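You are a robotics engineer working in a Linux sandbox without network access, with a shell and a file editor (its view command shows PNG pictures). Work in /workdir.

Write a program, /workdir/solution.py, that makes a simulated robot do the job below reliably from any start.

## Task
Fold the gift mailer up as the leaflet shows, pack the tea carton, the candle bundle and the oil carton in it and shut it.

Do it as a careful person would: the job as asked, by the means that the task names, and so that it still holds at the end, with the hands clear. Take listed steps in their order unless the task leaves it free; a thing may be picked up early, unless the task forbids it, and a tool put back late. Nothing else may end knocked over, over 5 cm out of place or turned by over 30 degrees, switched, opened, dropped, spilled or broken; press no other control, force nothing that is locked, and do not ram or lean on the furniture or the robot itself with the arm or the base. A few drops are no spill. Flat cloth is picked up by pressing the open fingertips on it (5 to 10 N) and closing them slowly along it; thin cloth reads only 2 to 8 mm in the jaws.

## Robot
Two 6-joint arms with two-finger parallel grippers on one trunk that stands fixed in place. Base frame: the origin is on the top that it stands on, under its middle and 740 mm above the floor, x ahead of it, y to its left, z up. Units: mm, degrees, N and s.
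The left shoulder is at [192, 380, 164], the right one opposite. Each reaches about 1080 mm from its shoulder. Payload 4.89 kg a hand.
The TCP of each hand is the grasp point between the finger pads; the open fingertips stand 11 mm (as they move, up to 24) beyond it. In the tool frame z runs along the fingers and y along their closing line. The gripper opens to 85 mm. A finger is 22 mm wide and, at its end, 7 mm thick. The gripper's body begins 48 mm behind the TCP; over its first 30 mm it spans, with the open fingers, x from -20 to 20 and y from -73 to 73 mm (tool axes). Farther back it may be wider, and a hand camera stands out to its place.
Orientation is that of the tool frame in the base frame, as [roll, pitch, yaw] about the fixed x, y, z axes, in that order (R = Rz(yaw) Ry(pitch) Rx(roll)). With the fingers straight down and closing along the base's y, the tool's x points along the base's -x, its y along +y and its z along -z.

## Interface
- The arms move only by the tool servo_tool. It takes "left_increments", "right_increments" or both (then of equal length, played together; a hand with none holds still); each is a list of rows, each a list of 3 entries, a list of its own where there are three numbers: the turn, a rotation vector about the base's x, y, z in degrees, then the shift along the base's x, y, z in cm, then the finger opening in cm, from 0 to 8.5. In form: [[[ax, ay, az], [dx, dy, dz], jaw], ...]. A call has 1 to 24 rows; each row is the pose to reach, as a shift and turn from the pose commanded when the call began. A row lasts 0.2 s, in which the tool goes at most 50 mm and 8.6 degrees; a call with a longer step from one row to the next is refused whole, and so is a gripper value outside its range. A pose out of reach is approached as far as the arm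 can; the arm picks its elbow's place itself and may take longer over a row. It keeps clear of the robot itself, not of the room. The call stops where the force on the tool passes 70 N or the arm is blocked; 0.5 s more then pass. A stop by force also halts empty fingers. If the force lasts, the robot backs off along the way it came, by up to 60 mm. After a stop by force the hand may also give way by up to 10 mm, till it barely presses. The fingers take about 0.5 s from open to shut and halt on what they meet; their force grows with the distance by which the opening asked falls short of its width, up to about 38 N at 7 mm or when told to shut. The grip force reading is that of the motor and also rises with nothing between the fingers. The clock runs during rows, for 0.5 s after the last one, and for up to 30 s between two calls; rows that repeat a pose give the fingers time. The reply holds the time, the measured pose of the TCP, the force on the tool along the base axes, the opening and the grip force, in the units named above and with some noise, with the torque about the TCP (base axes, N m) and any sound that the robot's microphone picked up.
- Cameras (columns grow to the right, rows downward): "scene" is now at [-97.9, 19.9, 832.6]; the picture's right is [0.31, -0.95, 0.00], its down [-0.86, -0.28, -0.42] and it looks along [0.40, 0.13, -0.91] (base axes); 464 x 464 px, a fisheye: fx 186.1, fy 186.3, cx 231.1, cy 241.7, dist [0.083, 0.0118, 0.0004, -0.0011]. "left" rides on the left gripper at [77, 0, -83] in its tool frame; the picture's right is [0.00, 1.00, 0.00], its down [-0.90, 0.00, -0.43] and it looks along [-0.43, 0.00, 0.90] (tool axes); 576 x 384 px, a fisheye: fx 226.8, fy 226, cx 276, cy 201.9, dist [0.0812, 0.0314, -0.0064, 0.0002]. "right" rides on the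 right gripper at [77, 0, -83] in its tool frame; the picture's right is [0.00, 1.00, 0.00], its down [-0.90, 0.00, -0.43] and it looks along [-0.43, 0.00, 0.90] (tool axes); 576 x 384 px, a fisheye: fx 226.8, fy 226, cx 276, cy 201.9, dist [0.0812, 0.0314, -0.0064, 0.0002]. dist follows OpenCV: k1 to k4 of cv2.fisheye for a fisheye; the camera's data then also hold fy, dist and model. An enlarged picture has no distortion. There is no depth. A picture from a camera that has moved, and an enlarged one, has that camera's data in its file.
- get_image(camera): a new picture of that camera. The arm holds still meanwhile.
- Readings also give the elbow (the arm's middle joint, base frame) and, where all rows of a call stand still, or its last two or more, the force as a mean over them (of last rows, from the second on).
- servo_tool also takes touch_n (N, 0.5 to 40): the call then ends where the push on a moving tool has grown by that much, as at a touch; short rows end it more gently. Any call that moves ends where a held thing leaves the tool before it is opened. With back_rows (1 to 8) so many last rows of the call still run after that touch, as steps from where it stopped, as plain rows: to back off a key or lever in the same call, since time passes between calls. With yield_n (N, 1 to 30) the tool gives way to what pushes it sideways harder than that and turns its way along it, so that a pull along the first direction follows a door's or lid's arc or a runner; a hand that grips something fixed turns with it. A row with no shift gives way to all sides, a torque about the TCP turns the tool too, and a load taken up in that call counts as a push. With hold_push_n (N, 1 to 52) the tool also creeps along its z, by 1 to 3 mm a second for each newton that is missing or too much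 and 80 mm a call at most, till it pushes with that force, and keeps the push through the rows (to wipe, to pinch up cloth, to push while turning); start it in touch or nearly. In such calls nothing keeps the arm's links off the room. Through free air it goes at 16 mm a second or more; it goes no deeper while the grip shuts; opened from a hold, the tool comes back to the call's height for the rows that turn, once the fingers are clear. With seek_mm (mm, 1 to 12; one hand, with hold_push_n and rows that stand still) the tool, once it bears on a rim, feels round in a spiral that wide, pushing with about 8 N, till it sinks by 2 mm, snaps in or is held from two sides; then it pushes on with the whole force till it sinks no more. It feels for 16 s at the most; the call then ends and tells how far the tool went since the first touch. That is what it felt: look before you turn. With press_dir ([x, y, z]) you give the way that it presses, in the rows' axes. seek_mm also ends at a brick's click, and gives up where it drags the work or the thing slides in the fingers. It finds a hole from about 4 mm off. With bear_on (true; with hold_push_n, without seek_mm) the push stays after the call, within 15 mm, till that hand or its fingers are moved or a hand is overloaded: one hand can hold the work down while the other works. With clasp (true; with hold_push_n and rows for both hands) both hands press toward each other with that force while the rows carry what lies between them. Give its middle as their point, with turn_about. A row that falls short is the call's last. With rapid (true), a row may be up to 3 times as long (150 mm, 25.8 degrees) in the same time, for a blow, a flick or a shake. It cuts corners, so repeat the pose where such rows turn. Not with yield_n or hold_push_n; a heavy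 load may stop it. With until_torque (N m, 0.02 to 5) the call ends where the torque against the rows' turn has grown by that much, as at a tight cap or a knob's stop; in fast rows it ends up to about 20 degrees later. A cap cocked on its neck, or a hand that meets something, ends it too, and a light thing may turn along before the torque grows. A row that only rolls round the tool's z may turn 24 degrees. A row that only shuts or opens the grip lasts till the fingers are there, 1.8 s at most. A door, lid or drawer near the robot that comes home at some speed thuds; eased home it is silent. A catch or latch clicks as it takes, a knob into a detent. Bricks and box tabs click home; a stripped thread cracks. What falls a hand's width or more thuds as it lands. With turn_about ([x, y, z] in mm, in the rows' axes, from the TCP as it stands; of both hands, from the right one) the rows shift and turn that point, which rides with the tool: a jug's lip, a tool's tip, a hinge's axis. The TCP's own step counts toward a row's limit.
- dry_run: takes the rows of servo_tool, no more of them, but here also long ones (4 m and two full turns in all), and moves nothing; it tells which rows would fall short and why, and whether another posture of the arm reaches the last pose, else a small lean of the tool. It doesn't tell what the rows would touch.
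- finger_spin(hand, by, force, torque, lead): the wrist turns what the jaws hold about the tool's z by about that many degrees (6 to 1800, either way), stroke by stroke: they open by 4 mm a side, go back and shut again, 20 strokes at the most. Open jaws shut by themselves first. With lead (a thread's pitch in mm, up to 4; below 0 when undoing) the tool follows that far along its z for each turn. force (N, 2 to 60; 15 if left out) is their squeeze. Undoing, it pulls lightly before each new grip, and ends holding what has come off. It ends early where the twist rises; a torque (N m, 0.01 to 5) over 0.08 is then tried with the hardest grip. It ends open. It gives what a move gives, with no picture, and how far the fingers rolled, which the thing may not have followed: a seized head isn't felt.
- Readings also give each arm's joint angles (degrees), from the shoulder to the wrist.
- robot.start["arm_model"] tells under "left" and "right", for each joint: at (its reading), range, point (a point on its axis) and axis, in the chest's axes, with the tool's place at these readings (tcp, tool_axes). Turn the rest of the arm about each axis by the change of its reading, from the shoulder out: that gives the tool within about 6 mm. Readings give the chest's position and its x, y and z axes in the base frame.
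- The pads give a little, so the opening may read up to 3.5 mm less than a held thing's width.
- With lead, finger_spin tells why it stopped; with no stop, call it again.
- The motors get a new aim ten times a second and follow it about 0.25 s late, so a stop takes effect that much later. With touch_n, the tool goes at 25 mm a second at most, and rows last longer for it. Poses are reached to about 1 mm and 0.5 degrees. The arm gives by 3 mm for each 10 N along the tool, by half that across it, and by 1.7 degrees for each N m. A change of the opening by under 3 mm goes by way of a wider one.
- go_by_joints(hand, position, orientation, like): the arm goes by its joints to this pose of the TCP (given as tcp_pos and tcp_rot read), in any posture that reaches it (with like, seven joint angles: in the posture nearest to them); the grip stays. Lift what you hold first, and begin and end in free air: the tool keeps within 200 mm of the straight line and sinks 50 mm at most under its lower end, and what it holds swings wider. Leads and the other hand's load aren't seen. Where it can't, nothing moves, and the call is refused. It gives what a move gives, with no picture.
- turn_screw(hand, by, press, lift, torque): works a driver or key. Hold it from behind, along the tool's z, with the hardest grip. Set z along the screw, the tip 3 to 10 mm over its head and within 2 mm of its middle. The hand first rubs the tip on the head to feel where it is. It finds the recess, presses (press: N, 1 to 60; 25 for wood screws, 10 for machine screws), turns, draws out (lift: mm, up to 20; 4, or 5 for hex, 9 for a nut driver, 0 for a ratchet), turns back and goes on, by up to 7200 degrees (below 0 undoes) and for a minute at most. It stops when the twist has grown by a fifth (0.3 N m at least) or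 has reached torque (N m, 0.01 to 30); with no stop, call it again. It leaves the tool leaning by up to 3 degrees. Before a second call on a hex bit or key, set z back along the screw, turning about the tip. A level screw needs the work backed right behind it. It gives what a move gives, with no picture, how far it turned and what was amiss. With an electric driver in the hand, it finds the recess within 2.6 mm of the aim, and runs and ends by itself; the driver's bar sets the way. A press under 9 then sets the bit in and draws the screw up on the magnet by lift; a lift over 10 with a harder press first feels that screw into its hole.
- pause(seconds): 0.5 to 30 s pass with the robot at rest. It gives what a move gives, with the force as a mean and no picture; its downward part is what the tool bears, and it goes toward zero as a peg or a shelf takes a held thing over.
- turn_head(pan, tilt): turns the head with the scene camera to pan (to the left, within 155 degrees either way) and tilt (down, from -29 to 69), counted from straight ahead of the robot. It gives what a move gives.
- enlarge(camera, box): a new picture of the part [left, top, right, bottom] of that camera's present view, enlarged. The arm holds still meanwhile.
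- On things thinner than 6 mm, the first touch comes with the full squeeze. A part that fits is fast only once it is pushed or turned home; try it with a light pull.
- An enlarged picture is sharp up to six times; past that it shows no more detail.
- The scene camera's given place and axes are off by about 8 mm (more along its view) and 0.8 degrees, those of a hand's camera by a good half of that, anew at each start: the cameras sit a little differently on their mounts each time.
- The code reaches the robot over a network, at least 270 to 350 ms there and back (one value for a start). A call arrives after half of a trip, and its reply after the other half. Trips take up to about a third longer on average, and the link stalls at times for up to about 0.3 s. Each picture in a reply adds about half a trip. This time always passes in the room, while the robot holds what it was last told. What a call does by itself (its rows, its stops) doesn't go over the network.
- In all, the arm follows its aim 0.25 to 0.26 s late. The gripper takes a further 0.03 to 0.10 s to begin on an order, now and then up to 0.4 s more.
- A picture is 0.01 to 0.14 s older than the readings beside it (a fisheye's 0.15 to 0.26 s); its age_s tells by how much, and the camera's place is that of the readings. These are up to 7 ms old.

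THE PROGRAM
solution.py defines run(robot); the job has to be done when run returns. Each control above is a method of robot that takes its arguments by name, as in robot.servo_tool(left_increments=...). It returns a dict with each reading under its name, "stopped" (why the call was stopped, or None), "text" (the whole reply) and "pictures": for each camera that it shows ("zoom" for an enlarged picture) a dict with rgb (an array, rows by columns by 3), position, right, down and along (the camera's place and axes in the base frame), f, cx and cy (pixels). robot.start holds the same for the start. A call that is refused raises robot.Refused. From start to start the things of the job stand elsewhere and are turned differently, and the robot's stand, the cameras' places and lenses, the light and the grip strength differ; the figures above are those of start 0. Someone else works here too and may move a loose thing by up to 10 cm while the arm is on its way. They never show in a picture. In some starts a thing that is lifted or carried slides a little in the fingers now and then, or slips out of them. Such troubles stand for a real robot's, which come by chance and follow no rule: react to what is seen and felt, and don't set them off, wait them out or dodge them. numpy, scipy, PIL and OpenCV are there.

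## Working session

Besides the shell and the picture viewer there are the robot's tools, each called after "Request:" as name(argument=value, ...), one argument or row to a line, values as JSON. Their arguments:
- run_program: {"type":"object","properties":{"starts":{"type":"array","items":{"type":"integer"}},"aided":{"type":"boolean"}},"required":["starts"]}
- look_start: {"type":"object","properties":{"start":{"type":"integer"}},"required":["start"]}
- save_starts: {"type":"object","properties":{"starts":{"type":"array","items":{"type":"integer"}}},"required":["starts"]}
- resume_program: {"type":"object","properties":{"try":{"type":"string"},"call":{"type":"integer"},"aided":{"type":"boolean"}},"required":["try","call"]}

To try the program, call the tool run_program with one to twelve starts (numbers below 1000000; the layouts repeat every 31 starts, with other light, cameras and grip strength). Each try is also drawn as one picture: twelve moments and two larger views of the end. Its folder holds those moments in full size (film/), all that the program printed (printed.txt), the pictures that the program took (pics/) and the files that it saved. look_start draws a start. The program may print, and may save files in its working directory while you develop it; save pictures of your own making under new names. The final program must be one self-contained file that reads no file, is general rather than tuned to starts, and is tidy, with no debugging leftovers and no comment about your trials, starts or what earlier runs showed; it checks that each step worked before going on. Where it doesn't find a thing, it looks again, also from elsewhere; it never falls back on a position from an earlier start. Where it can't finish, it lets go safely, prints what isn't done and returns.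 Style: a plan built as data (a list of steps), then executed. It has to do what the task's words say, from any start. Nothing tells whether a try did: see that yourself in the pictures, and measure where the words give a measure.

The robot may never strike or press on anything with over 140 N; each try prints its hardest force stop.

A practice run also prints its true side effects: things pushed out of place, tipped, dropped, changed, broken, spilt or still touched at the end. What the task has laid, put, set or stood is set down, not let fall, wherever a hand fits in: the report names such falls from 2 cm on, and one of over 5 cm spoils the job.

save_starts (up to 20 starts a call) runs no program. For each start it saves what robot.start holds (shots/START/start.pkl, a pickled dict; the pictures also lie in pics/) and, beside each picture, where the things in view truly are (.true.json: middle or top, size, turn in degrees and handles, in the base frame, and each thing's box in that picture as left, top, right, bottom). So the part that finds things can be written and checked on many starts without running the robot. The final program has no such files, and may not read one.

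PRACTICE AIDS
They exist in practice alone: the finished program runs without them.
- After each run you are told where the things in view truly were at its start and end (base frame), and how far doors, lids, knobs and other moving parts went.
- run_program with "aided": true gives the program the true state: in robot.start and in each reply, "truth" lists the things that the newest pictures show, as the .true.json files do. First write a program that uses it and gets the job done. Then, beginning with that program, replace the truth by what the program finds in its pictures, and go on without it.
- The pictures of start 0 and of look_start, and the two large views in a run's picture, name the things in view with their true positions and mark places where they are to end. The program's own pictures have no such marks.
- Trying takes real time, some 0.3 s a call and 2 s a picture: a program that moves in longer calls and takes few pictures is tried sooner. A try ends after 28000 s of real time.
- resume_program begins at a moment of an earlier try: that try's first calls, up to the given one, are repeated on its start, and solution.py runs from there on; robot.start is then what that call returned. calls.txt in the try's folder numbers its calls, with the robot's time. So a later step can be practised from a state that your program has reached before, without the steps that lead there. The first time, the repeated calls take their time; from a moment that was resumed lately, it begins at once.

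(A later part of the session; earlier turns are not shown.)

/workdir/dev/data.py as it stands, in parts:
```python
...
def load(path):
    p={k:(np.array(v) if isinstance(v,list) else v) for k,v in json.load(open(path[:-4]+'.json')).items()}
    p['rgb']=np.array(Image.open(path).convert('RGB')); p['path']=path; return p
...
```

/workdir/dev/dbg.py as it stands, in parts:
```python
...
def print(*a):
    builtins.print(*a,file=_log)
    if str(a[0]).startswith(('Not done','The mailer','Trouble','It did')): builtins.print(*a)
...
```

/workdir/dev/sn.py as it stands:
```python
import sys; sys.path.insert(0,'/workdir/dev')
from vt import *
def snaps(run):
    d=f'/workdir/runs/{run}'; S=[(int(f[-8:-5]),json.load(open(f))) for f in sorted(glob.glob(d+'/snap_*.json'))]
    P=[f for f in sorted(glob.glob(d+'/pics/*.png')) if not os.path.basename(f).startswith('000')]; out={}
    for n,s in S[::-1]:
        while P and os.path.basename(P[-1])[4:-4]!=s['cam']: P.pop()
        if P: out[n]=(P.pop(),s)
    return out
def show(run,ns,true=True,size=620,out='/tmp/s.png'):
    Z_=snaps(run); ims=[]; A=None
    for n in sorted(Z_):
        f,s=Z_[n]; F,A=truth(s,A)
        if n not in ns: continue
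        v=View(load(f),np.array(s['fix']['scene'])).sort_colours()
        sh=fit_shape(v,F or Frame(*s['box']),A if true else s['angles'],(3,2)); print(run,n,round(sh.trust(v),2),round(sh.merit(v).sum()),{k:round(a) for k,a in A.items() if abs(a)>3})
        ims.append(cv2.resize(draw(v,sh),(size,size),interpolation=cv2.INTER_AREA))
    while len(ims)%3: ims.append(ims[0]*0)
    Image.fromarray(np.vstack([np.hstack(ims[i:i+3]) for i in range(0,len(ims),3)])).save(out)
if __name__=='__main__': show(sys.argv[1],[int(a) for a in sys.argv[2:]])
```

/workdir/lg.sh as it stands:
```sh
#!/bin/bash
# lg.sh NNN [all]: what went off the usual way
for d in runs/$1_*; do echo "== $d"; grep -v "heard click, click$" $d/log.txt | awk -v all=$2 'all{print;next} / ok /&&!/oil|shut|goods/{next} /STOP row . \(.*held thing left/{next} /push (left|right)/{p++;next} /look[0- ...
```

Request:
run_program(
  starts=[53,55,37,33,35,36,38,39,41,42,43,44],
  aided=true,
)

```text
start 53: the program ran to its end; ended at 643 s after 278 calls; force stops 0; side effects: none; picture: runs/078_start53/film.png
truly, at the start (base frame, mm): gift mailer middle [36.0, -175.0, 2.0], turned -80.0 degrees; tea carton middle [418.0, -441.0, 18.0], turned -87.0 degrees; gift mailer inside top [40.0, -174.0, 3.0], turned -80.0 degrees; candle bundle middle [258.0, -443.0, 18.0], turned -92.0 degrees; oil carton middle [338.0, -442.0, 20.0], turned -87.0 degrees; mailer leaflet middle [500.0, -85.0, 133.0], turned -88.0 degrees; gift mailer tuck flap middle [312.0, -129.0, 2.0], turned to -0.0 degrees (shut 90.0, open 0.0); gift mailer left lid wing middle [205.0, -33.0, 2.0], turned to 0.0 degrees (shut 90.0, open 0.0); gift mailer lid middle [223.0, -144.0, 2.0], turned to 0.0 degrees (shut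 90.0, open 0.0)
truly, at the end (base frame, mm): gift mailer middle [396.0, 208.0, 2.0], turned -3.0 degrees; tea carton middle [418.0, -441.0, 18.0], turned -87.0 degrees; gift mailer inside top [397.0, 212.0, 3.0], turned -3.0 degrees; candle bundle middle [258.0, -443.0, 18.0], turned -92.0 degrees; oil carton middle [338.0, -442.0, 20.0], turned -87.0 degrees
truly, parts that move: gift mailer tuck flap turns from 90 (shut) to 0 (open) degrees: -0 at the start, -0 to 35.8 on the way, 18.9 at the end; gift mailer left lid wing turns from 90 (shut) to 0 (open) degrees: 0 at the start, 0 to 0.1 on the way, 0.1 at the end; gift mailer lid turns from 90 (shut) to 0 (open) degrees: 0 at the start, -63.4 to 20.8 on the way, -23 at the end; gift mailer right lid wing turns from 90 (shut) to 0 (open) degrees: 0 at the start, 0 to 0.2 on the way, 0.2 at the end; gift mailer back wall turns from 90 (shut) to 0 (open) degrees: -0 at the start, -0 to 160.5 on the way, 123.2 at the end; gift mailer right back ear turns from 90 (shut) to 0 (open) degrees: 0 at the start, -76.1 to 0.3 on the way, -42.1 at the end; gift mailer left back ear turns from 90 (shut) to 0 (open) degrees: 0 at the start, -76.1 to 0.2 on the way, -42.2 at the end; gift mailer right outer wall turns from 90 (shut) to 0 (open) degrees: 0 at the start, 0 to 0.2 on the way, 0 at the end
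Trouble while trying to fold the right back ear in: the mailer is not where it was.
Trouble while trying to fold the right back ear in: the mailer is nowhere to be seen.
Trouble while trying to fold the right back ear in: the mailer is nowhere to be seen.
Trouble while trying to fold the right back ear in: the mailer is nowhere to be seen.
Not done: fold the right back ear in; fold the right front ear in; fold the left back ear in; fold the left front ear in; swing the left wall up; roll the left wall in and lock its tabs; swing the right wall up; roll the right wall in and lock its tabs; pack the tea carton; pack the candle bundle; pack the oil carton; fold the right wing in; fold the left wing in; tuck the flap in and shut the lid.

start 55: the program ran to its end; ended at 1327 s after 552 calls; force stops 0; side effects: none; picture: runs/078_start55/film.png
truly, at the start (base frame, mm): gift mailer middle [54.0, -183.0, 2.0], turned -101.0 degrees; tea carton middle [232.0, -547.0, 18.0], turned 86.0 degrees; gift mailer inside top [58.0, -184.0, 3.0], turned -101.0 degrees; candle bundle middle [391.0, -565.0, 18.0], turned 81.0 degrees; oil carton middle [311.0, -556.0, 20.0], turned 86.0 degrees; mailer leaflet middle [549.0, -204.0, 133.0], turned -82.0 degrees; gift mailer left lid wing middle [262.0, -109.0, 2.0], turned to 0.0 degrees (shut 90.0, open 0.0); gift mailer tuck flap middle [329.0, -237.0, 2.0], turned to -0.0 degrees (shut 90.0, open 0.0); gift mailer lid middle [240.0, -219.0, 2.0], turned to -0.0 degrees (shut 90.0, open 0.0); gift mailer left back ear middle [170.0, -81.0, 2.0], turned to 0.0 degrees (shut 90.0, open 0.0)
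truly, at the end (base frame, mm): gift mailer middle [278.0, -6.0, 2.0], turned -94.0 degrees; gift mailer inside top [282.0, -6.0, 3.0], turned -94.0 degrees; order board middle [316.0, -557.0, 4.0], turned 84.0 degrees
truly, parts that move: gift mailer left lid wing turns from 90 (shut) to 0 (open) degrees: 0 at the start, -1.2 to 153.3 on the way, 89.8 at the end; gift mailer tuck flap turns from 90 (shut) to 0 (open) degrees: -0 at the start, -0.2 to 124.2 on the way, 88.5 at the end; gift mailer lid turns from 90 (shut) to 0 (open) degrees: -0 at the start, -61.5 to 91.1 on the way, 91 at the end; gift mailer left back ear turns from 90 (shut) to 0 (open) degrees: 0 at the start, -74.6 to 147.1 on the way, 89.6 at the end; gift mailer back wall turns from 90 (shut) to 0 (open) degrees: -0 at the start, -0 to 160.1 on the way, 91.1 at the end; gift mailer right lid wing turns from 90 (shut) to 0 (open) degrees: 0 at the start, -6.1 to 152 on the way, 89.2 at the end; gift mailer left inner wall turns from 90 (shut) to 0 (open) degrees: 0 at the start, 0 to 109.7 on the way, 96.9 at the end; gift mailer left outer wall turns from 90 (shut) to 0 (open) degrees: 0 at the start, 0 to 90.4 on the way, 89.6 at the end
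It did not work to raise the front wall.
Trouble while trying to fold the right back ear in: the mailer is not where it was.
Trouble while trying to fold the right back ear in: the mailer has moved.
Trouble while trying to fold the right back ear in: the mailer is not where it was.
Trouble while trying to pack the tea carton: a finger came down on the tea carton.
Trouble while trying to pack the tea carton: a finger came down on the tea carton.
Trouble while trying to pack the tea carton: a finger came down on the tea carton.
The mailer is folded, packed and shut.

start 37: the program ran to its end; ended at 486 s after 208 calls; force stops 0; side effects: none; picture: runs/078_start37/film.png
truly, at the start (base frame, mm): gift mailer middle [107.0, -189.0, 2.0], turned -85.0 degrees; tea carton middle [326.0, -626.0, 18.0], turned -166.0 degrees; gift mailer inside top [111.0, -189.0, 3.0], turned -85.0 degrees; candle bundle middle [292.0, -470.0, 18.0], turned -171.0 degrees; oil carton middle [309.0, -548.0, 20.0], turned -166.0 degrees; mailer leaflet middle [562.0, -203.0, 133.0], turned -87.0 degrees; gift mailer tuck flap middle [386.0, -163.0, 2.0], turned to -0.0 degrees (shut 90.0, open 0.0); gift mailer left lid wing middle [286.0, -59.0, 2.0], turned to 0.0 degrees (shut 90.0, open 0.0); gift mailer lid middle [296.0, -171.0, 2.0], turned to -0.0 degrees (shut 90.0, open 0.0); gift mailer right lid wing middle [307.0, -283.0, 2.0], turned to 0.0 degrees (shut 90.0, open 0.0); gift mailer left back ear middle [190.0, -58.0, 2.0], turned to 0.0 degrees (shut 90.0, open 0.0); gift mailer back wall middle [203.0, -180.0, 2.0], turned to -0.0 degrees (shut 90.0, open 0.0); gift mailer right back ear middle [213.0, -302.0, 2.0], turned to 0.0 degrees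 (shut 90.0, open 0.0)
truly, at the end (base frame, mm): gift mailer middle [495.0, 72.0, 2.0], turned 5.0 degrees; tea carton middle [326.0, -626.0, 18.0], turned -166.0 degrees; gift mailer inside top [495.0, 76.0, 3.0], turned 5.0 degrees; candle bundle middle [292.0, -470.0, 18.0], turned -171.0 degrees; oil carton middle [309.0, -548.0, 20.0], turned -166.0 degrees; order board middle [308.0, -543.0, 4.0], turned -168.0 degrees
truly, parts that move: gift mailer tuck flap turns from 90 (shut) to 0 (open) degrees: -0 at the start, -0 to 35.7 on the way, 18.6 at the end; gift mailer left lid wing turns from 90 (shut) to 0 (open) degrees: 0 at the start, 0 to 0.1 on the way, 0.1 at the end; gift mailer lid turns from 90 (shut) to 0 (open) degrees: -0 at the start, -61.6 to 20.8 on the way, -22.4 at the end; gift mailer right lid wing turns from 90 (shut) to 0 (open) degrees: 0 at the start, 0 to 0.2 on the way, 0.2 at the end; gift mailer left back ear turns from 90 (shut) to 0 (open) degrees: 0 at the start, -75.4 to 0.1 on the way, -41.5 at the end; gift mailer back wall turns from 90 (shut) to 0 (open) degrees: -0 at the start, -0 to 160.3 on the way, 123.8 at the end; gift mailer right back ear turns from 90 (shut) to 0 (open) degrees: 0 at the start, -75.4 to 0.3 on the way, -41.5 at the end; gift mailer left outer wall turns from 90 (shut) to 0 (open) degrees: 0 at the start, 0 to 0.1 on the way, 0 at the end
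Trouble while trying to fold the right back ear in: the mailer is not where it was.
Trouble while trying to fold the right back ear in: the mailer is not where it was.
Trouble while trying to fold the right back ear in: the mailer is not where it was.
Trouble while trying to fold the right back ear in: the mailer is nowhere to be seen.
Not done: fold the right back ear in; fold the right front ear in; fold the left back ear in; fold the left front ear in; swing the left wall up; roll the left wall in and lock its tabs; swing the right wall up; roll the right wall in and lock its tabs; pack the tea carton; pack the candle bundle; pack the oil carton; fold the right wing in; fold the left wing in; tuck the flap in and shut the lid.

start 33: the program ran to its end; ended at 1096 s after 445 calls; force stops 0; side effects: none; picture: runs/078_start33/film.png
truly, at the start (base frame, mm): gift mailer middle [248.0, 364.0, 2.0], turned 109.0 degrees; tea carton middle [156.0, 760.0, 18.0], turned 77.0 degrees; gift mailer inside top [245.0, 362.0, 3.0], turned 109.0 degrees; candle bundle middle [311.0, 719.0, 18.0], turned 72.0 degrees; oil carton middle [233.0, 740.0, 20.0], turned 77.0 degrees; order board middle [238.0, 738.0, 4.0], turned 75.0 degrees; gift mailer left inner wall middle [315.0, 168.0, 2.0], turned to 0.0 degrees (shut 90.0, open 0.0); gift mailer left wall top middle [303.0, 203.0, 2.0], turned to 0.0 degrees (shut 90.0, open 0.0); gift mailer left outer wall middle [291.0, 238.0, 2.0], turned to 0.0 degrees (shut 90.0, open 0.0); gift mailer left front ear middle [377.0, 278.0, 2.0], turned to -0.0 degrees (shut 90.0, open 0.0); gift mailer left back ear middle [199.0, 217.0, 2.0], turned to 0.0 degrees (shut 90.0, open 0.0)
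truly, at the end (base frame, mm): gift mailer middle [317.0, -5.0, 2.0], turned -92.0 degrees; gift mailer inside top [321.0, -5.0, 3.0], turned -92.0 degrees; oil carton middle [318.0, -66.0, 15.0], turned -1.0 degrees; order board middle [238.0, 738.0, 4.0], turned 75.0 degrees
truly, parts that move: gift mailer left inner wall turns from 90 (shut) to 0 (open) degrees: 0 at the start, 0 to 109.2 on the way, 96.4 at the end; gift mailer left wall top turns from 90 (shut) to 0 (open) degrees: 0 at the start, -0.9 to 98.5 on the way, 83 at the end; gift mailer left outer wall turns from 90 (shut) to 0 (open) degrees: 0 at the start, 0 to 90.1 on the way, 89.6 at the end; gift mailer left front ear turns from 90 (shut) to 0 (open) degrees: -0 at the start, -27.9 to 151.9 on the way, 89.7 at the end; gift mailer left back ear turns from 90 (shut) to 0 (open) degrees: 0 at the start, -74.5 to 148.9 on the way, 89.6 at the end; gift mailer right front ear turns from 90 (shut) to 0 (open) degrees: -0 at the start, -27.9 to 151.2 on the way, 89.5 at the end; gift mailer right inner wall turns from 90 (shut) to 0 (open) degrees: 0 at the start, 0 to 109.1 on the way, 98.5 at the end; gift mailer right wall top turns from 90 (shut) to 0 (open) degrees: 0 at the start, -0.9 to 97.9 on the way, 80.8 at the end
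Trouble while trying to fold the left back ear in: the left hand does not get there.
The mailer is folded, packed and shut.

start 35: the program ran to its end; ended at 954 s after 372 calls; force stops 0; side effects: none; picture: runs/078_start35/film.png
truly, at the start (base frame, mm): gift mailer middle [305.0, 256.0, 2.0], turned 99.0 degrees; tea carton middle [322.0, 678.0, 18.0], turned -87.0 degrees; gift mailer inside top [301.0, 255.0, 3.0], turned 99.0 degrees; candle bundle middle [162.0, 676.0, 18.0], turned -92.0 degrees; oil carton middle [242.0, 677.0, 20.0], turned -87.0 degrees; order board middle [237.0, 677.0, 4.0], turned -89.0 degrees
truly, at the end (base frame, mm): gift mailer middle [318.0, -2.0, 2.0], turned -91.0 degrees; gift mailer inside top [322.0, -2.0, 3.0], turned -91.0 degrees; oil carton middle [321.0, -63.0, 15.0], turned 178.0 degrees; order board middle [237.0, 677.0, 4.0], turned -89.0 degrees
truly, parts that move: gift mailer left outer wall turns from 90 (shut) to 0 (open) degrees: 0 at the start, 0 to 90.4 on the way, 89.7 at the end; gift mailer left wall top turns from 90 (shut) to 0 (open) degrees: 0 at the start, -0.9 to 98.4 on the way, 80.7 at the end; gift mailer left inner wall turns from 90 (shut) to 0 (open) degrees: 0 at the start, 0 to 109.8 on the way, 98.6 at the end; gift mailer left front ear turns from 90 (shut) to 0 (open) degrees: -0 at the start, -25.4 to 150.5 on the way, 89.5 at the end; gift mailer left back ear turns from 90 (shut) to 0 (open) degrees: 0 at the start, -74.4 to 149.1 on the way, 89.6 at the end; gift mailer front wall turns from 90 (shut) to 0 (open) degrees: 0 at the start, 0 to 145.7 on the way, 83.9 at the end; gift mailer back wall turns from 90 (shut) to 0 (open) degrees: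 -0 at the start, -0.1 to 160 on the way, 91.1 at the end; gift mailer left lid wing turns from 90 (shut) to 0 (open) degrees: 0 at the start, -1.2 to 152.2 on the way, 89.2 at the end
The mailer is folded, packed and shut.

start 36: the program ran to its end; ended at 952 s after 376 calls; force stops 0; side effects: none; picture: runs/078_start36/film.png
truly, at the start (base frame, mm): gift mailer middle [247.0, 394.0, 2.0], turned 96.0 degrees; tea carton middle [161.0, 732.0, 18.0], turned 86.0 degrees; gift mailer inside top [243.0, 394.0, 3.0], turned 96.0 degrees; candle bundle middle [320.0, 716.0, 18.0], turned 81.0 degrees; oil carton middle [240.0, 724.0, 20.0], turned 86.0 degrees; gift mailer left inner wall middle [269.0, 189.0, 2.0], turned to 0.0 degrees (shut 90.0, open 0.0); order board middle [245.0, 723.0, 4.0], turned 84.0 degrees; gift mailer left front ear middle [354.0, 282.0, 2.0], turned to -0.0 degrees (shut 90.0, open 0.0); gift mailer left wall top middle [265.0, 225.0, 2.0], turned to 0.0 degrees (shut 90.0, open 0.0); gift mailer left outer wall middle [261.0, 263.0, 2.0], turned to 0.0 degrees (shut 90.0, open 0.0); gift mailer right inner wall middle [226.0, 600.0, 2.0], turned to 0.0 degrees (shut 90.0, open 0.0); gift mailer left back ear middle [166.0, 263.0, 2.0], turned to 0.0 degrees (shut 90.0, open 0.0)
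truly, at the end (base frame, mm): gift mailer middle [320.0, -7.0, 2.0], turned -94.0 degrees; gift mailer inside top [324.0, -7.0, 3.0], turned -94.0 degrees; oil carton middle [316.0, -69.0, 15.0], turned -4.0 degrees; order board middle [245.0, 723.0, 4.0], turned 84.0 degrees
truly, parts that move: gift mailer left inner wall turns from 90 (shut) to 0 (open) degrees: 0 at the start, 0 to 109.5 on the way, 98.9 at the end; gift mailer left front ear turns from 90 (shut) to 0 (open) degrees: -0 at the start, -23.3 to 151.9 on the way, 89.5 at the end; gift mailer left wall top turns from 90 (shut) to 0 (open) degrees: 0 at the start, -0.9 to 98.5 on the way, 80.4 at the end; gift mailer left outer wall turns from 90 (shut) to 0 (open) degrees: 0 at the start, 0 to 90.4 on the way, 89.7 at the end; gift mailer right inner wall turns from 90 (shut) to 0 (open) degrees: 0 at the start, 0 to 110.2 on the way, 99 at the end; gift mailer left back ear turns from 90 (shut) to 0 (open) degrees: 0 at the start, -75.7 to 148.6 on the way, 89.6 at the end; gift mailer right wall top turns from 90 (shut) to 0 (open) degrees: 0 at the start, -0.9 to 97.8 on the way, 80.3 at the end; gift mailer right front ear turns from 90 (shut) to 0 (open) degrees: -0 at the start, -23.3 to 151.9 on the way, 89.5 at the end
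The mailer is folded, packed and shut.

start 38: the program ran to its end; ended at 1006 s after 398 calls; force stops 1, the hardest at 70 N; side effects: none; picture: runs/078_start38/film.png
truly, at the start (base frame, mm): gift mailer middle [329.0, 342.0, 2.0], turned 80.0 degrees; tea carton middle [337.0, 766.0, 18.0], turned -86.0 degrees; gift mailer inside top [325.0, 342.0, 3.0], turned 80.0 degrees; candle bundle middle [177.0, 760.0, 18.0], turned -91.0 degrees; oil carton middle [257.0, 763.0, 20.0], turned -86.0 degrees; order board middle [252.0, 763.0, 4.0], turned -88.0 degrees; gift mailer left front ear middle [400.0, 204.0, 2.0], turned to -0.0 degrees (shut 90.0, open 0.0); gift mailer left inner wall middle [292.0, 138.0, 2.0], turned to 0.0 degrees (shut 90.0, open 0.0); gift mailer left wall top middle [299.0, 174.0, 2.0], turned to 0.0 degrees (shut 90.0, open 0.0); gift mailer left outer wall middle [305.0, 211.0, 2.0], turned to 0.0 degrees (shut 90.0, open 0.0); gift mailer front wall middle [422.0, 325.0, 2.0], turned to 0.0 degrees (shut 90.0, open 0.0); gift mailer left back ear middle [214.0, 238.0, 2.0], turned to 0.0 degrees (shut 90.0, open 0.0); gift mailer right inner wall middle [365.0, 545.0, 2.0], turned to 0.0 degrees (shut 90.0, open 0.0)
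truly, at the end (base frame, mm): gift mailer middle [307.0, -2.0, 2.0], turned -92.0 degrees; gift mailer inside top [311.0, -2.0, 3.0], turned -92.0 degrees; oil carton middle [305.0, -63.0, 15.0], turned 178.0 degrees; order board middle [252.0, 763.0, 4.0], turned -88.0 degrees
truly, parts that move: gift mailer left front ear turns from 90 (shut) to 0 (open) degrees: -0 at the start, -27.9 to 151.6 on the way, 89.7 at the end; gift mailer left inner wall turns from 90 (shut) to 0 (open) degrees: 0 at the start, 0 to 103.8 on the way, 94.7 at the end; gift mailer left wall top turns from 90 (shut) to 0 (open) degrees: 0 at the start, -0.8 to 98.1 on the way, 84.7 at the end; gift mailer left outer wall turns from 90 (shut) to 0 (open) degrees: 0 at the start, 0 to 90.4 on the way, 89.6 at the end; gift mailer front wall turns from 90 (shut) to 0 (open) degrees: 0 at the start, 0 to 147 on the way, 84 at the end; gift mailer left back ear turns from 90 (shut) to 0 (open) degrees: 0 at the start, -74.2 to 149.8 on the way, 89.6 at the end; gift mailer right inner wall turns from 90 (shut) to 0 (open) degrees: 0 at the start, 0 to 108.8 on the way, 98.3 at the end; gift mailer right wall top turns from 90 (shut) to 0 (open) degrees: 0 at the start, -0.8 to 98 on the way, 81.1 at the end
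Trouble while trying to pack the oil carton: the oil carton is not between the fingers.
The mailer is folded, packed and shut.

start 39: the program ran to its end; ended at 799 s after 316 calls; force stops 1, the hardest at 70 N; side effects: none; picture: runs/078_start39/film.png
truly, at the start (base frame, mm): gift mailer middle [266.0, 335.0, 2.0], turned 73.0 degrees; tea carton middle [38.0, 762.0, 18.0], turned 73.0 degrees; gift mailer inside top [262.0, 336.0, 3.0], turned 73.0 degrees; candle bundle middle [189.0, 709.0, 18.0], turned 68.0 degrees; oil carton middle [114.0, 735.0, 20.0], turned 73.0 degrees; order board middle [118.0, 734.0, 4.0], turned 71.0 degrees; gift mailer left front ear middle [319.0, 190.0, 2.0], turned to -0.0 degrees (shut 90.0, open 0.0); gift mailer left inner wall middle [204.0, 138.0, 2.0], turned to 0.0 degrees (shut 90.0, open 0.0); gift mailer left wall top middle [215.0, 173.0, 2.0], turned to 0.0 degrees (shut 90.0, open 0.0); gift mailer front wall middle [356.0, 307.0, 2.0], turned to 0.0 degrees (shut 90.0, open 0.0); gift mailer left outer wall middle [226.0, 209.0, 2.0], turned to 0.0 degrees (shut 90.0, open 0.0); gift mailer right lid wing middle [118.0, 499.0, 2.0], turned to 0.0 degrees (shut 90.0, open 0.0); gift mailer right inner wall middle [327.0, 532.0, 2.0], turned to 0.0 degrees (shut 90.0, open 0.0)
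truly, at the end (base frame, mm): gift mailer middle [316.0, 1.0, 2.0], turned -90.0 degrees; tea carton middle [60.0, 741.0, 18.0], turned 73.0 degrees; gift mailer inside top [320.0, 1.0, 3.0], turned -90.0 degrees; candle bundle middle [189.0, 709.0, 18.0], turned 68.0 degrees; oil carton middle [114.0, 735.0, 20.0], turned 73.0 degrees; order board middle [118.0, 734.0, 4.0], turned 71.0 degrees
truly, parts that move: gift mailer left front ear turns from 90 (shut) to 0 (open) degrees: -0 at the start, -27.9 to 152.6 on the way, 89.5 at the end; gift mailer left inner wall turns from 90 (shut) to 0 (open) degrees: 0 at the start, 0 to 101.5 on the way, 95.5 at the end; gift mailer left wall top turns from 90 (shut) to 0 (open) degrees: 0 at the start, -0.8 to 99 on the way, 83.9 at the end; gift mailer front wall turns from 90 (shut) to 0 (open) degrees: 0 at the start, 0 to 147.1 on the way, 87.2 at the end; gift mailer left outer wall turns from 90 (shut) to 0 (open) degrees: 0 at the start, 0 to 90.4 on the way, 89.6 at the end; gift mailer right lid wing turns from 90 (shut) to 0 (open) degrees: 0 at the start, -1.3 to 0.1 on the way, -1 at the end; gift mailer right inner wall turns from 90 (shut) to 0 (open) degrees: 0 at the start, 0 to 132.1 on the way, 100.2 at the end; gift mailer right wall top turns from 90 (shut) to 0 (open) degrees: 0 at the start, -0.8 to 80.2 on the way, 79.1 at the end
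Trouble while trying to fold the left back ear in: stopped in row 5 (right hand): the force on the tool passed its limit at 70 N (the readings are from after the stop).
Trouble while trying to pack the tea carton: a finger came down on the tea carton.
Trouble while trying to pack the tea carton: a finger came down on the tea carton.
Trouble while trying to pack the tea carton: a finger came down on the tea carton.
Trouble while trying to pack the tea carton: a finger came down on the tea carton.
Not done: pack the tea carton; pack the candle bundle; pack the oil carton; fold the right wing in; fold the left wing in; tuck the flap in and shut the lid.

start 41: the program ran to its end; ended at 896 s after 354 calls; force stops 0; side effects: none; picture: runs/078_start41/film.png
truly, at the start (base frame, mm): gift mailer middle [245.0, 303.0, 2.0], turned 57.0 degrees; tea carton middle [358.0, 672.0, 18.0], turned -99.0 degrees; gift mailer inside top [242.0, 306.0, 3.0], turned 57.0 degrees; candle bundle middle [201.0, 703.0, 18.0], turned -104.0 degrees; oil carton middle [279.0, 687.0, 20.0], turned -99.0 degrees; gift mailer left front ear middle [257.0, 149.0, 2.0], turned to -0.0 degrees (shut 90.0, open 0.0); order board middle [275.0, 688.0, 4.0], turned -101.0 degrees; gift mailer front wall middle [325.0, 251.0, 2.0], turned to 0.0 degrees (shut 90.0, open 0.0); gift mailer left outer wall middle [173.0, 193.0, 2.0], turned to 0.0 degrees (shut 90.0, open 0.0); gift mailer left wall top middle [152.0, 161.0, 2.0], turned to 0.0 degrees (shut 90.0, open 0.0); gift mailer left inner wall middle [132.0, 130.0, 2.0], turned to 0.0 degrees (shut 90.0, open 0.0); gift mailer right front ear middle [391.0, 354.0, 2.0], turned to -0.0 degrees (shut 90.0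, open 0.0)
truly, at the end (base frame, mm): gift mailer middle [318.0, -5.0, 2.0], turned -92.0 degrees; gift mailer inside top [322.0, -5.0, 3.0], turned -92.0 degrees; oil carton middle [317.0, -67.0, 15.0], turned 178.0 degrees; order board middle [275.0, 688.0, 4.0], turned -101.0 degrees
truly, parts that move: gift mailer left front ear turns from 90 (shut) to 0 (open) degrees: -0 at the start, -24.1 to 151.7 on the way, 89.6 at the end; gift mailer front wall turns from 90 (shut) to 0 (open) degrees: 0 at the start, 0 to 145.2 on the way, 83.9 at the end; gift mailer left outer wall turns from 90 (shut) to 0 (open) degrees: 0 at the start, 0 to 90.4 on the way, 89.6 at the end; gift mailer left wall top turns from 90 (shut) to 0 (open) degrees: 0 at the start, -0.9 to 99 on the way, 82.4 at the end; gift mailer left inner wall turns from 90 (shut) to 0 (open) degrees: 0 at the start, -0.1 to 109.8 on the way, 96.9 at the end; gift mailer right front ear turns from 90 (shut) to 0 (open) degrees: -0 at the start, -24.1 to 153.8 on the way, 89.6 at the end; gift mailer left back ear turns from 90 (shut) to 0 (open) degrees: 0 at the start, -73.7 to 146.5 on the way, 89.6 at the end; gift mailer back wall turns from 90 (shut) to 0 (open) degrees: -0 at the start, -0.1 to 159.8 on the way, 91.1 at the end
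The mailer is folded, packed and shut.

start 42: the program ran to its end; ended at 942 s after 356 calls; force stops 0; side effects: none; picture: runs/078_start42/film.png
truly, at the start (base frame, mm): gift mailer middle [256.0, 377.0, 2.0], turned 68.0 degrees; tea carton middle [228.0, 760.0, 18.0], turned -87.0 degrees; gift mailer inside top [252.0, 378.0, 3.0], turned 68.0 degrees; candle bundle middle [68.0, 758.0, 18.0], turned -92.0 degrees; oil carton middle [148.0, 759.0, 20.0], turned -87.0 degrees; order board middle [143.0, 759.0, 4.0], turned -89.0 degrees; gift mailer left front ear middle [298.0, 228.0, 2.0], turned to -0.0 degrees (shut 90.0, open 0.0); gift mailer right lid wing middle [120.0, 551.0, 2.0], turned to 0.0 degrees (shut 90.0, open 0.0); gift mailer right back ear middle [213.0, 525.0, 2.0], turned to 0.0 degrees (shut 90.0, open 0.0); gift mailer right inner wall middle [331.0, 569.0, 2.0], turned to 0.0 degrees (shut 90.0, open 0.0); gift mailer right wall top middle [318.0, 535.0, 2.0], turned to 0.0 degrees (shut 90.0, open 0.0); gift mailer left inner wall middle [180.0, 185.0, 2.0], turned to 0.0 degrees (shut 90.0, open 0.0); gift mailer left wall top middle [193.0, 219.0, 2.0], turned to 0.0 degrees (shut 90.0, open 0.0); gift mailer front wall middle [344.0, 342.0, 2.0], turned to 0.0 degrees (shut 90.0, open 0.0); gift mailer right outer wall middle [304.0, 500.0, 2.0], turned to 0.0 degrees (shut 90.0, open 0.0)
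truly, at the end (base frame, mm): gift mailer middle [317.0, 0.0, 2.0], turned -92.0 degrees; gift mailer inside top [321.0, 0.0, 3.0], turned -92.0 degrees; oil carton middle [318.0, -60.0, 15.0], turned 178.0 degrees; order board middle [143.0, 759.0, 4.0], turned -89.0 degrees
truly, parts that move: gift mailer left front ear turns from 90 (shut) to 0 (open) degrees: -0 at the start, -26.2 to 152.9 on the way, 89.5 at the end; gift mailer right lid wing turns from 90 (shut) to 0 (open) degrees: 0 at the start, -1.5 to 153.9 on the way, 90.2 at the end; gift mailer right back ear turns from 90 (shut) to 0 (open) degrees: 0 at the start, -75 to 147.8 on the way, 89.6 at the end; gift mailer right inner wall turns from 90 (shut) to 0 (open) degrees: 0 at the start, 0 to 131.4 on the way, 96.6 at the end; gift mailer right wall top turns from 90 (shut) to 0 (open) degrees: 0 at the start, -0.9 to 84 on the way, 82.8 at the end; gift mailer left inner wall turns from 90 (shut) to 0 (open) degrees: 0 at the start, 0 to 109.1 on the way, 96.6 at the end; gift mailer left wall top turns from 90 (shut) to 0 (open) degrees: 0 at the start, -0.9 to 98.3 on the way, 82.8 at the end; gift mailer front wall turns from 90 (shut) to 0 (open) degrees: 0 at the start, 0 to 146 on the way, 84 at the end
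The mailer is folded, packed and shut.

start 43: the program ran to its end; ended at 959 s after 381 calls; force stops 0; side effects: none; picture: runs/078_start43/film.png
truly, at the start (base frame, mm): gift mailer middle [326.0, 399.0, 2.0], turned 77.0 degrees; tea carton middle [323.0, 726.0, 18.0], turned -90.0 degrees; gift mailer inside top [323.0, 400.0, 3.0], turned 77.0 degrees; candle bundle middle [163.0, 732.0, 18.0], turned -95.0 degrees; oil carton middle [243.0, 729.0, 20.0], turned -90.0 degrees; order board middle [238.0, 729.0, 4.0], turned -92.0 degrees; gift mailer left front ear middle [390.0, 259.0, 2.0], turned to -0.0 degrees (shut 90.0, open 0.0); gift mailer left inner wall middle [280.0, 198.0, 2.0], turned to 0.0 degrees (shut 90.0, open 0.0); gift mailer left wall top middle [288.0, 234.0, 2.0], turned to 0.0 degrees (shut 90.0, open 0.0); gift mailer left outer wall middle [296.0, 270.0, 2.0], turned to 0.0 degrees (shut 90.0, open 0.0); gift mailer right inner wall middle [373.0, 601.0, 2.0], turned to 0.0 degrees (shut 90.0, open 0.0)
truly, at the end (base frame, mm): gift mailer middle [321.0, -1.0, 2.0], turned -91.0 degrees; gift mailer inside top [325.0, -1.0, 3.0], turned -91.0 degrees; oil carton middle [322.0, -63.0, 15.0], turned 179.0 degrees; order board middle [238.0, 729.0, 4.0], turned -92.0 degrees
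truly, parts that move: gift mailer left front ear turns from 90 (shut) to 0 (open) degrees: -0 at the start, -24 to 152 on the way, 89.5 at the end; gift mailer left inner wall turns from 90 (shut) to 0 (open) degrees: 0 at the start, 0 to 109 on the way, 96.9 at the end; gift mailer left wall top turns from 90 (shut) to 0 (open) degrees: 0 at the start, -0.8 to 97.9 on the way, 82.5 at the end; gift mailer left outer wall turns from 90 (shut) to 0 (open) degrees: 0 at the start, 0 to 90.4 on the way, 89.6 at the end; gift mailer right inner wall turns from 90 (shut) to 0 (open) degrees: 0 at the start, 0 to 108.2 on the way, 97.7 at the end; gift mailer right wall top turns from 90 (shut) to 0 (open) degrees: 0 at the start, -0.8 to 98.4 on the way, 81.6 at the end; gift mailer right outer wall turns from 90 (shut) to 0 (open) degrees: 0 at the start, 0 to 90.4 on the way, 89.7 at the end; gift mailer right back ear turns from 90 (shut) to 0 (open) degrees: 0 at the start, -74.6 to 158.7 on the way, 89.5 at the end
The mailer is folded, packed and shut.

start 44: the program ran to its end; ended at 936 s after 370 calls; force stops 0; side effects: none; picture: runs/078_start44/film.png
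truly, at the start (base frame, mm): gift mailer middle [272.0, 354.0, 2.0], turned 108.0 degrees; tea carton middle [129.0, 712.0, 18.0], turned 84.0 degrees; gift mailer inside top [268.0, 353.0, 3.0], turned 108.0 degrees; candle bundle middle [287.0, 690.0, 18.0], turned 79.0 degrees; oil carton middle [208.0, 701.0, 20.0], turned 84.0 degrees; gift mailer left inner wall middle [335.0, 157.0, 2.0], turned to 0.0 degrees (shut 90.0, open 0.0); gift mailer left wall top middle [324.0, 192.0, 2.0], turned to 0.0 degrees (shut 90.0, open 0.0); gift mailer left front ear middle [399.0, 266.0, 2.0], turned to -0.0 degrees (shut 90.0, open 0.0); gift mailer left outer wall middle [313.0, 228.0, 2.0], turned to 0.0 degrees (shut 90.0, open 0.0); order board middle [213.0, 700.0, 4.0], turned 82.0 degrees; gift mailer left back ear middle [220.0, 209.0, 2.0], turned to 0.0 degrees (shut 90.0, open 0.0)
truly, at the end (base frame, mm): gift mailer middle [317.0, -3.0, 2.0], turned -92.0 degrees; gift mailer inside top [321.0, -3.0, 3.0], turned -92.0 degrees; oil carton middle [317.0, -66.0, 15.0], turned -2.0 degrees; order board middle [213.0, 700.0, 4.0], turned 82.0 degrees
truly, parts that move: gift mailer left inner wall turns from 90 (shut) to 0 (open) degrees: 0 at the start, 0 to 109.5 on the way, 98.8 at the end; gift mailer left wall top turns from 90 (shut) to 0 (open) degrees: 0 at the start, -0.8 to 98.6 on the way, 80.5 at the end; gift mailer left front ear turns from 90 (shut) to 0 (open) degrees: -0 at the start, -35.6 to 153.2 on the way, 89.6 at the end; gift mailer left outer wall turns from 90 (shut) to 0 (open) degrees: 0 at the start, 0 to 90.3 on the way, 89.7 at the end; gift mailer left back ear turns from 90 (shut) to 0 (open) degrees: 0 at the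 start, -75.7 to 149.1 on the way, 89.6 at the end; gift mailer right inner wall turns from 90 (shut) to 0 (open) degrees: 0 at the start, 0 to 110.5 on the way, 101 at the end; gift mailer right front ear turns from 90 (shut) to 0 (open) degrees: -0 at the start, -35.6 to 153.3 on the way, 89.5 at the end; gift mailer right wall top turns from 90 (shut) to 0 (open) degrees: 0 at the start, -0.8 to 84.7 on the way, 78.3 at the end
The mailer is folded, packed and shut.
```

```bash
cd /workdir; ./lg.sh 078
```

```text
== runs/078_start33
[41] t=76 ok find the mailer and the goods [315. 0. -90.]
Trouble while trying to fold the left back ear in: the left hand does not get there.
[388] t=945 ok pack the oil carton tea [-24,34,13] y0 t0 | can [-24,-25,13] y0 t0 | oil [62,3,15] y90 t0
[444] t=1090 ok tuck the flap in and shut the lid tea [-25,33,13] y0 t0 | can [-25,-26,13] y1 t0 | oil [61,3,15] y91 t0
The mailer is folded,packed and shut.
7 pushes
== runs/078_start35
[40] t=77 ok find the mailer and the goods [315. 0. -90.]
[315] t=800 ok pack the oil carton tea [-23,34,13] y-180 t0 | can [-26,-24,13] y-180 t0 | oil [60,5,15] y-90 t0
[371] t=948 ok tuck the flap in and shut the lid tea [-23,34,13] y179 t0 | can [-26,-24,13] y-180 t0 | oil [61,4,15] y-91 t0
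The mailer is folded,packed and shut.
2 pushes
== runs/078_start36
[41] t=78 ok find the mailer and the goods [315. 0. -90.]
[319] t=799 ok pack the oil carton tea [-27,35,13] y0 t0 | can [-25,-26,13] y0 t0 | oil [61,1,15] y89 t0
[375] t=946 ok tuck the flap in and shut the lid tea [-27,33,13] y0 t0 | can [-24,-29,13] y0 t0 | oil [62,0,15] y90 t0
The mailer is folded,packed and shut.
2 pushes
== runs/078_start37
[38] t=67 ok find the mailer and the goods [300. 0. -90.]
Trouble while trying to fold the right back ear in: the mailer is not where it was.
Trouble while trying to fold the right back ear in: the mailer is not where it was.
Trouble while trying to fold the right back ear in: the mailer is not where it was.
Trouble while trying to fold the right back ear in: the mailer is nowhere to be seen.
[208] t=470 FAILED fold the right back ear in 
Not done: fold the right back ear in; fold the right front ear in; fold the left back ear in; fold the left front ear in; swing the left wall up; roll
2 pushes
== runs/078_start38
[41] t=79 ok find the mailer and the goods [315. 0. -90.]
 [63] STOP row 8 (left hand): the force on the tool passed i l[203,21,0]F[1,0,0] r[-734,-637,299]F[1,-1,0]
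Trouble while trying to pack the oil carton: the oil carton is not between the fingers.
 [321] no oil
[341] t=849 ok pack the oil carton tea [-24,35,13] y-180 t0 | can [-25,-23,13] y-179 t0 | oil [62,1,15] y-91 t0
[397] t=999 ok tuck the flap in and shut the lid tea [-24,33,13] y-179 t0 | can [-25,-25,13] y-178 t0 | oil [61,0,15] y-90 t0
The mailer is folded,packed and shut.
2 pushes
== runs/078_start39
[41] t=78 ok find the mailer and the goods [315. 0. -90.]
 [168] STOP row 5 (right hand): the force on the tool passed l[-135,83,19]F[0,0,0] r[33,0,6]F[0,1,5]
Trouble while trying to fold the left back ear in: stopped in row 5 (right hand): the force on the tool passed its limit at 70 N (the readings are fro
Trouble while trying to pack the tea carton: a finger came down on the tea carton.
 [286] no tea
Trouble while trying to pack the tea carton: a finger came down on the tea carton.
 [299] no tea
Trouble while trying to pack the tea carton: a finger came down on the tea carton.
 [308] no tea
Trouble while trying to pack the tea carton: a finger came down on the tea carton.
[316] t=799 FAILED pack the tea carton 
Not done: pack the tea carton; pack the candle bundle; pack the oil carton; fold the right wing in; fold the left wing in; tuck the flap in and shut t
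1 pushes
== runs/078_start41
[41] t=76 ok find the mailer and the goods [315. 0. -90.]
[298] t=747 ok pack the oil carton tea [-21,34,13] y-180 t0 | can [-24,-26,13] y-179 t0 | oil [62,3,15] y-90 t0
[353] t=890 ok tuck the flap in and shut the lid tea [-22,34,13] y-180 t0 | can [-25,-27,13] y-180 t0 | oil [62,1,15] y-90 t0
The mailer is folded,packed and shut.
1 pushes
== runs/078_start42
[42] t=84 ok find the mailer and the goods [315. 0. -90.]
[300] t=786 ok pack the oil carton tea [-24,34,13] y-180 t0 | can [-22,-23,13] y-179 t0 | oil [60,5,15] y-89 t0
[355] t=935 ok tuck the flap in and shut the lid tea [-23,32,13] y-180 t0 | can [-22,-25,13] y-180 t0 | oil [60,3,15] y-90 t0
The mailer is folded,packed and shut.
1 pushes
== runs/078_start43
[41] t=79 ok find the mailer and the goods [315. 0. -90.]
[324] t=808 ok pack the oil carton tea [-27,35,13] y-180 t0 | can [-20,-27,13] y-180 t0 | oil [61,3,15] y-90 t0
[380] t=954 ok tuck the flap in and shut the lid tea [-27,34,13] y-180 t0 | can [-19,-28,13] y-180 t0 | oil [62,2,15] y-90 t0
The mailer is folded,packed and shut.
3 pushes
== runs/078_start44
[41] t=78 ok find the mailer and the goods [315. 0. -90.]
[314] t=787 ok pack the oil carton tea [-25,35,13] y0 t0 | can [-21,-25,13] y0 t0 | oil [63,3,15] y90 t0
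[369] t=930 ok tuck the flap in and shut the lid tea [-25,33,13] y0 t0 | can [-21,-28,13] y1 t0 | oil [63,2,15] y90 t0
The mailer is folded,packed and shut.
2 pushes
== runs/078_start53
 [34] find tea [-2.0,-24.0,-5.0] 7.3
 [34] find can [-0.0,-43.0,61.0] 14.0
 [34] find oil [-1.0,-22.0,6.0] 6.8
[39] t=67 ok find the mailer and the goods [257. 0. -90.]
 [200] look1 err [-2.9,-1.3,-0.0] [86,-30,6,-42,-42] | 389,318,y-20 B89 LBE-42 L-32 RBE-42 T14
Trouble while trying to fold the right back ear in: the mailer is not where it was.
Trouble while trying to fold the right back ear in: the mailer is nowhere to be seen.
Trouble while trying to fold the right back ear in: the mailer is nowhere to be seen.
Trouble while trying to fold the right back ear in: the mailer is nowhere to be seen.
[278] t=627 FAILED fold the right back ear in 
Not done: fold the right back ear in; fold the right front ear in; fold the left back ear in; fold the left front ear in; swing the left wall up; roll
6 pushes
== runs/078_start55
[37] t=61 ok find the mailer and the goods [280. 0. -90.]
It did not work to raise the front wall.
Trouble while trying to fold the right back ear in: the mailer is not where it was.
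 [243] look1 err [3.5,6.9,-1.8] [-42] | 395,188,y-33 B119 L-24 T20
 [243] look5 err [3.5,6.9,-1.8] [-42] | 395,188,y-33 
Trouble while trying to fold the right back ear in: the mailer has moved.
Trouble while trying to fold the right back ear in: the mailer is not where it was.
Trouble while trying to pack the tea carton: a finger came down on the tea carton.
 [406] no tea
Trouble while trying to pack the tea carton: a finger came down on the tea carton.
 [418] no tea
Trouble while trying to pack the tea carton: a finger came down on the tea carton.
 [428] no tea
[495] t=1175 ok pack the oil carton tea [-28,34,13] y0 t0 | can [-21,-29,13] y0 t0 | oil [61,6,15] y-90 t0
[551] t=1320 ok tuck the flap in and shut the lid tea [-28,32,13] y0 t0 | can [-22,-33,13] y1 t0 | oil [60,4,15] y-90 t0
The mailer is folded,packed and shut.
6 pushes
```

```bash
cd /workdir; for s in 37 55; do echo "== $s"; grep -n -A9 "ok raise the back" runs/078_start$s/log.txt | cut -c1-170; done; echo == 55; grep -B5 -A3 "did not work" runs/078_start55/log.txt | cut -c1-170; echo == 33; grep -B4 -A3 "does not get" runs/078_start33/log.txt | cut -c1-200; echo == 39; grep -B3 -A4 "STOP row 5 (right hand): the force" runs/078_start39/log.txt | cut -c1-170; python3 - <<'E'
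import json,glob
for r,lo,hi in(('39',270,316),('55',390,450)):
  for f in sorted(glob.glob(f'/workdir/runs/078_start{r}/snap_*.json')):
    n=int(f[-8:-5]); s=json.load(open(f))
    if lo<=n<=hi and s['cam']!='zoom': print(r,n,s['cam'],[(t['name'][:3],t['centre'][:2],t['yaw'],t['tilt']) for t in s['truth'] if t['name'] in('tea carton','oil carton')],s['read'][s['cam']+'_tcp_pos'],s['read'][s['cam']+'_tcp_rot'])
E
python3 - <<'E'
import sys; sys.path.insert(0,'/workdir/dev')
from sn import *
Z_=snaps('078_start37'); ns=[n for n in sorted(Z_) if Z_[n][1]['tag'].startswith('fold the right back')]; print(ns[:8])
Image.fromarray(np.hstack([cv2.resize(np.array(Image.open(Z_[n][0]).convert('RGB')),(500,500)) for n in ns[:3]])).save('/tmp/s.png')
E
```

```text
== 37
14:[153] t=353 ok raise the back wall 
15-Trouble while trying to fold the right back ear in: the mailer is not where it was.
16-  [164] look1 err [-2.3, 0.1, 0.0] [-42] | 405,199,y-33 B120 L-25 T20
17-  [164] look5 err [-2.3, 0.1, 0.0] [-42] | 405,199,y-33 
18-Trouble while trying to fold the right back ear in: the mailer is not where it was.
19-  [178] look1 err [-2.3, -0.4, 0.4] [-42] | 409,184,y-33 B126 L-21
20-  [178] look8 err [-2.3, -0.4, 0.4] [-42] | 409,184,y-33 
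21-Trouble while trying to fold the right back ear in: the mailer is not where it was.
22-Trouble while trying to fold the right back ear in: the mailer is nowhere to be seen.
23-[208] t=470 FAILED fold the right back ear in 
== 55
21:[231] t=526 ok raise the back wall 
22-Trouble while trying to fold the right back ear in: the mailer is not where it was.
23-  [243] look1 err [3.5, 6.9, -1.8] [-42] | 395,188,y-33 B119 L-24 T20
24-  [243] look5 err [3.5, 6.9, -1.8] [-42] | 395,188,y-33 
25-  [247] look3 err [-0.5, -0.8, 0.3] [] | 377,64,y1 B128
26-Trouble while trying to fold the right back ear in: the mailer has moved.
27-  [251] look1 err [-1.5, -0.1, 0.2] [-10] | 378,63,y1 B122
28-Trouble while trying to fold the right back ear in: the mailer is not where it was.
29-  [268] look3 err [-1.1, -0.8, -0.4] [-10] | 348,72,y11 B127 L-21
30-  [268] look8 err [-1.1, -0.8, -0.4] [-10] | 348,72,y11 
== 55
  [78] push left (205-56j) 90 192.0 from [152.0, 102.0, -9.0]
  [92] push left (205+56j) 270 224.0 from [168.0, 176.0, 21.0]
  [106] push left (-152+92j) 0 64.0 from [124.0, 93.0, -18.0]
  [119] push left (70-128j) 90 192.0 from [174.0, 69.0, -23.0]
  [161] look1 err [-0.7, -1.3, 0.1] [0, 0, 0] | 218,209,y0 
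It did not work to raise the front wall.
  [188] look1 err [-0.4, 0.6, 0.3] [83, -10, -10] | 218,212,y-2 F84 LFE-7 RFE-7
[188] t=410 ok raise the front wall 
  [207] look3 err [-0.8, -1.0, 0.1] [] | 388,318,y-20 F77
== 33
  [225] look1 err [-0.2, -0.5, 0.5] [82] | 315,0,y-90 B82 F87 L-35 RBE92
[225] t=525 ok fold the right back ear in 
  [233] look1 err [-0.9, -1.0, 0.5] [82] | 316,0,y-90 F81 RBE74 RFE89
[233] t=553 ok fold the right front ear in 
Trouble while trying to fold the left back ear in: the left hand does not get there.
  [247] look1 err [-1.3, -0.2, 0.5] [-42] | 316,-1,y-90 
  [262] look1 err [-0.6, 0.5, -0.5] [82] | 316,-1,y-89 B76 LBE87
[262] t=635 ok fold the left back ear in 
== 39
[148] t=366 ok fold the right back ear in 
  [156] look1 err [-0.9, 0.6, 0.0] [82] | 316,-2,y-90 F81 RBE69 RFE89
[156] t=394 ok fold the right front ear in 
  [168] STOP row 5 (right hand): the force on the tool passed  l[-135, 83, 19]F[0, 0, 0] r[33, 0, 6]F[0, 1, 5]
Trouble while trying to fold the left back ear in: stopped in row 5 (right hand): the force on the tool passed its limit at 70 N (the readings are from after the stop).
  [175] look3 err [-0.6, -0.3, 0.1] [-42] | 307,-6,y-83 B90 LBE-33
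  [180] look3 err [-0.7, -0.3, 0.0] [] | 307,-6,y-83 
  [203] look1 err [-0.9, -0.1, 0.2] [82] | 314,2,y-90 B76 F87 LBE87
39 278 left [('tea', [38.0, 762.0], 73.0, 0), ('oil', [114.0, 735.0], 73.0, 0)] [43.6, 760.8, 137.9] [179.9, -0.1, -107.0]
39 289 left [('tea', [60.0, 741.0], 73.0, 0), ('oil', [114.0, 735.0], 73.0, 0)] [38.3, 764.0, 137.1] [179.8, -0.2, -106.5]
39 292 left [('tea', [60.0, 741.0], 73.0, 0), ('oil', [114.0, 735.0], 73.0, 0)] [59.7, 745.3, 140.3] [-179.8, 0.0, -106.5]
39 302 left [('tea', [60.0, 741.0], 73.0, 0), ('oil', [114.0, 735.0], 73.0, 0)] [61.0, 746.8, 140.1] [179.9, 0.0, -106.4]
39 311 left [('tea', [60.0, 741.0], 73.0, 0), ('oil', [114.0, 735.0], 73.0, 0)] [61.5, 746.1, 139.1] [-179.9, -0.1, -105.9]
55 399 right [('tea', [232.0, -547.0], 86.0, 0), ('oil', [311.0, -556.0], 86.0, 0)] [251.1, -591.2, 129.3] [-168.6, -21.1, 83.4]
55 409 right [('tea', [252.0, -570.0], 87.0, 0), ('oil', [311.0, -556.0], 86.0, 0)] [250.4, -590.5, 128.2] [-168.4, -21.7, 83.7]
55 412 right [('tea', [252.0, -570.0], 87.0, 0), ('oil', [311.0, -556.0], 86.0, 0)] [261.7, -594.7, 135.4] [-174.7, -13.2, 86.8]
55 421 right [('tea', [252.0, -570.0], 87.0, 0), ('oil', [312.0, -556.0], 86.0, 0)] [262.6, -595.2, 134.9] [-174.2, -13.2, 86.1]
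55 431 right [('tea', [252.0, -570.0], 87.0, 0), ('oil', [316.0, -557.0], 90.0, 0)] [261.5, -594.8, 136.3] [-174.5, -13.1, 86.4]
55 442 right [('tea', [304.0, -252.0], -146.0, 0), ('oil', [320.0, -557.0], 93.0, 0)] [300.8, -255.6, 139.1] [-179.9, -0.1, -145.3]
[155, 156, 157, 161, 162, 163, 164, 166]
```

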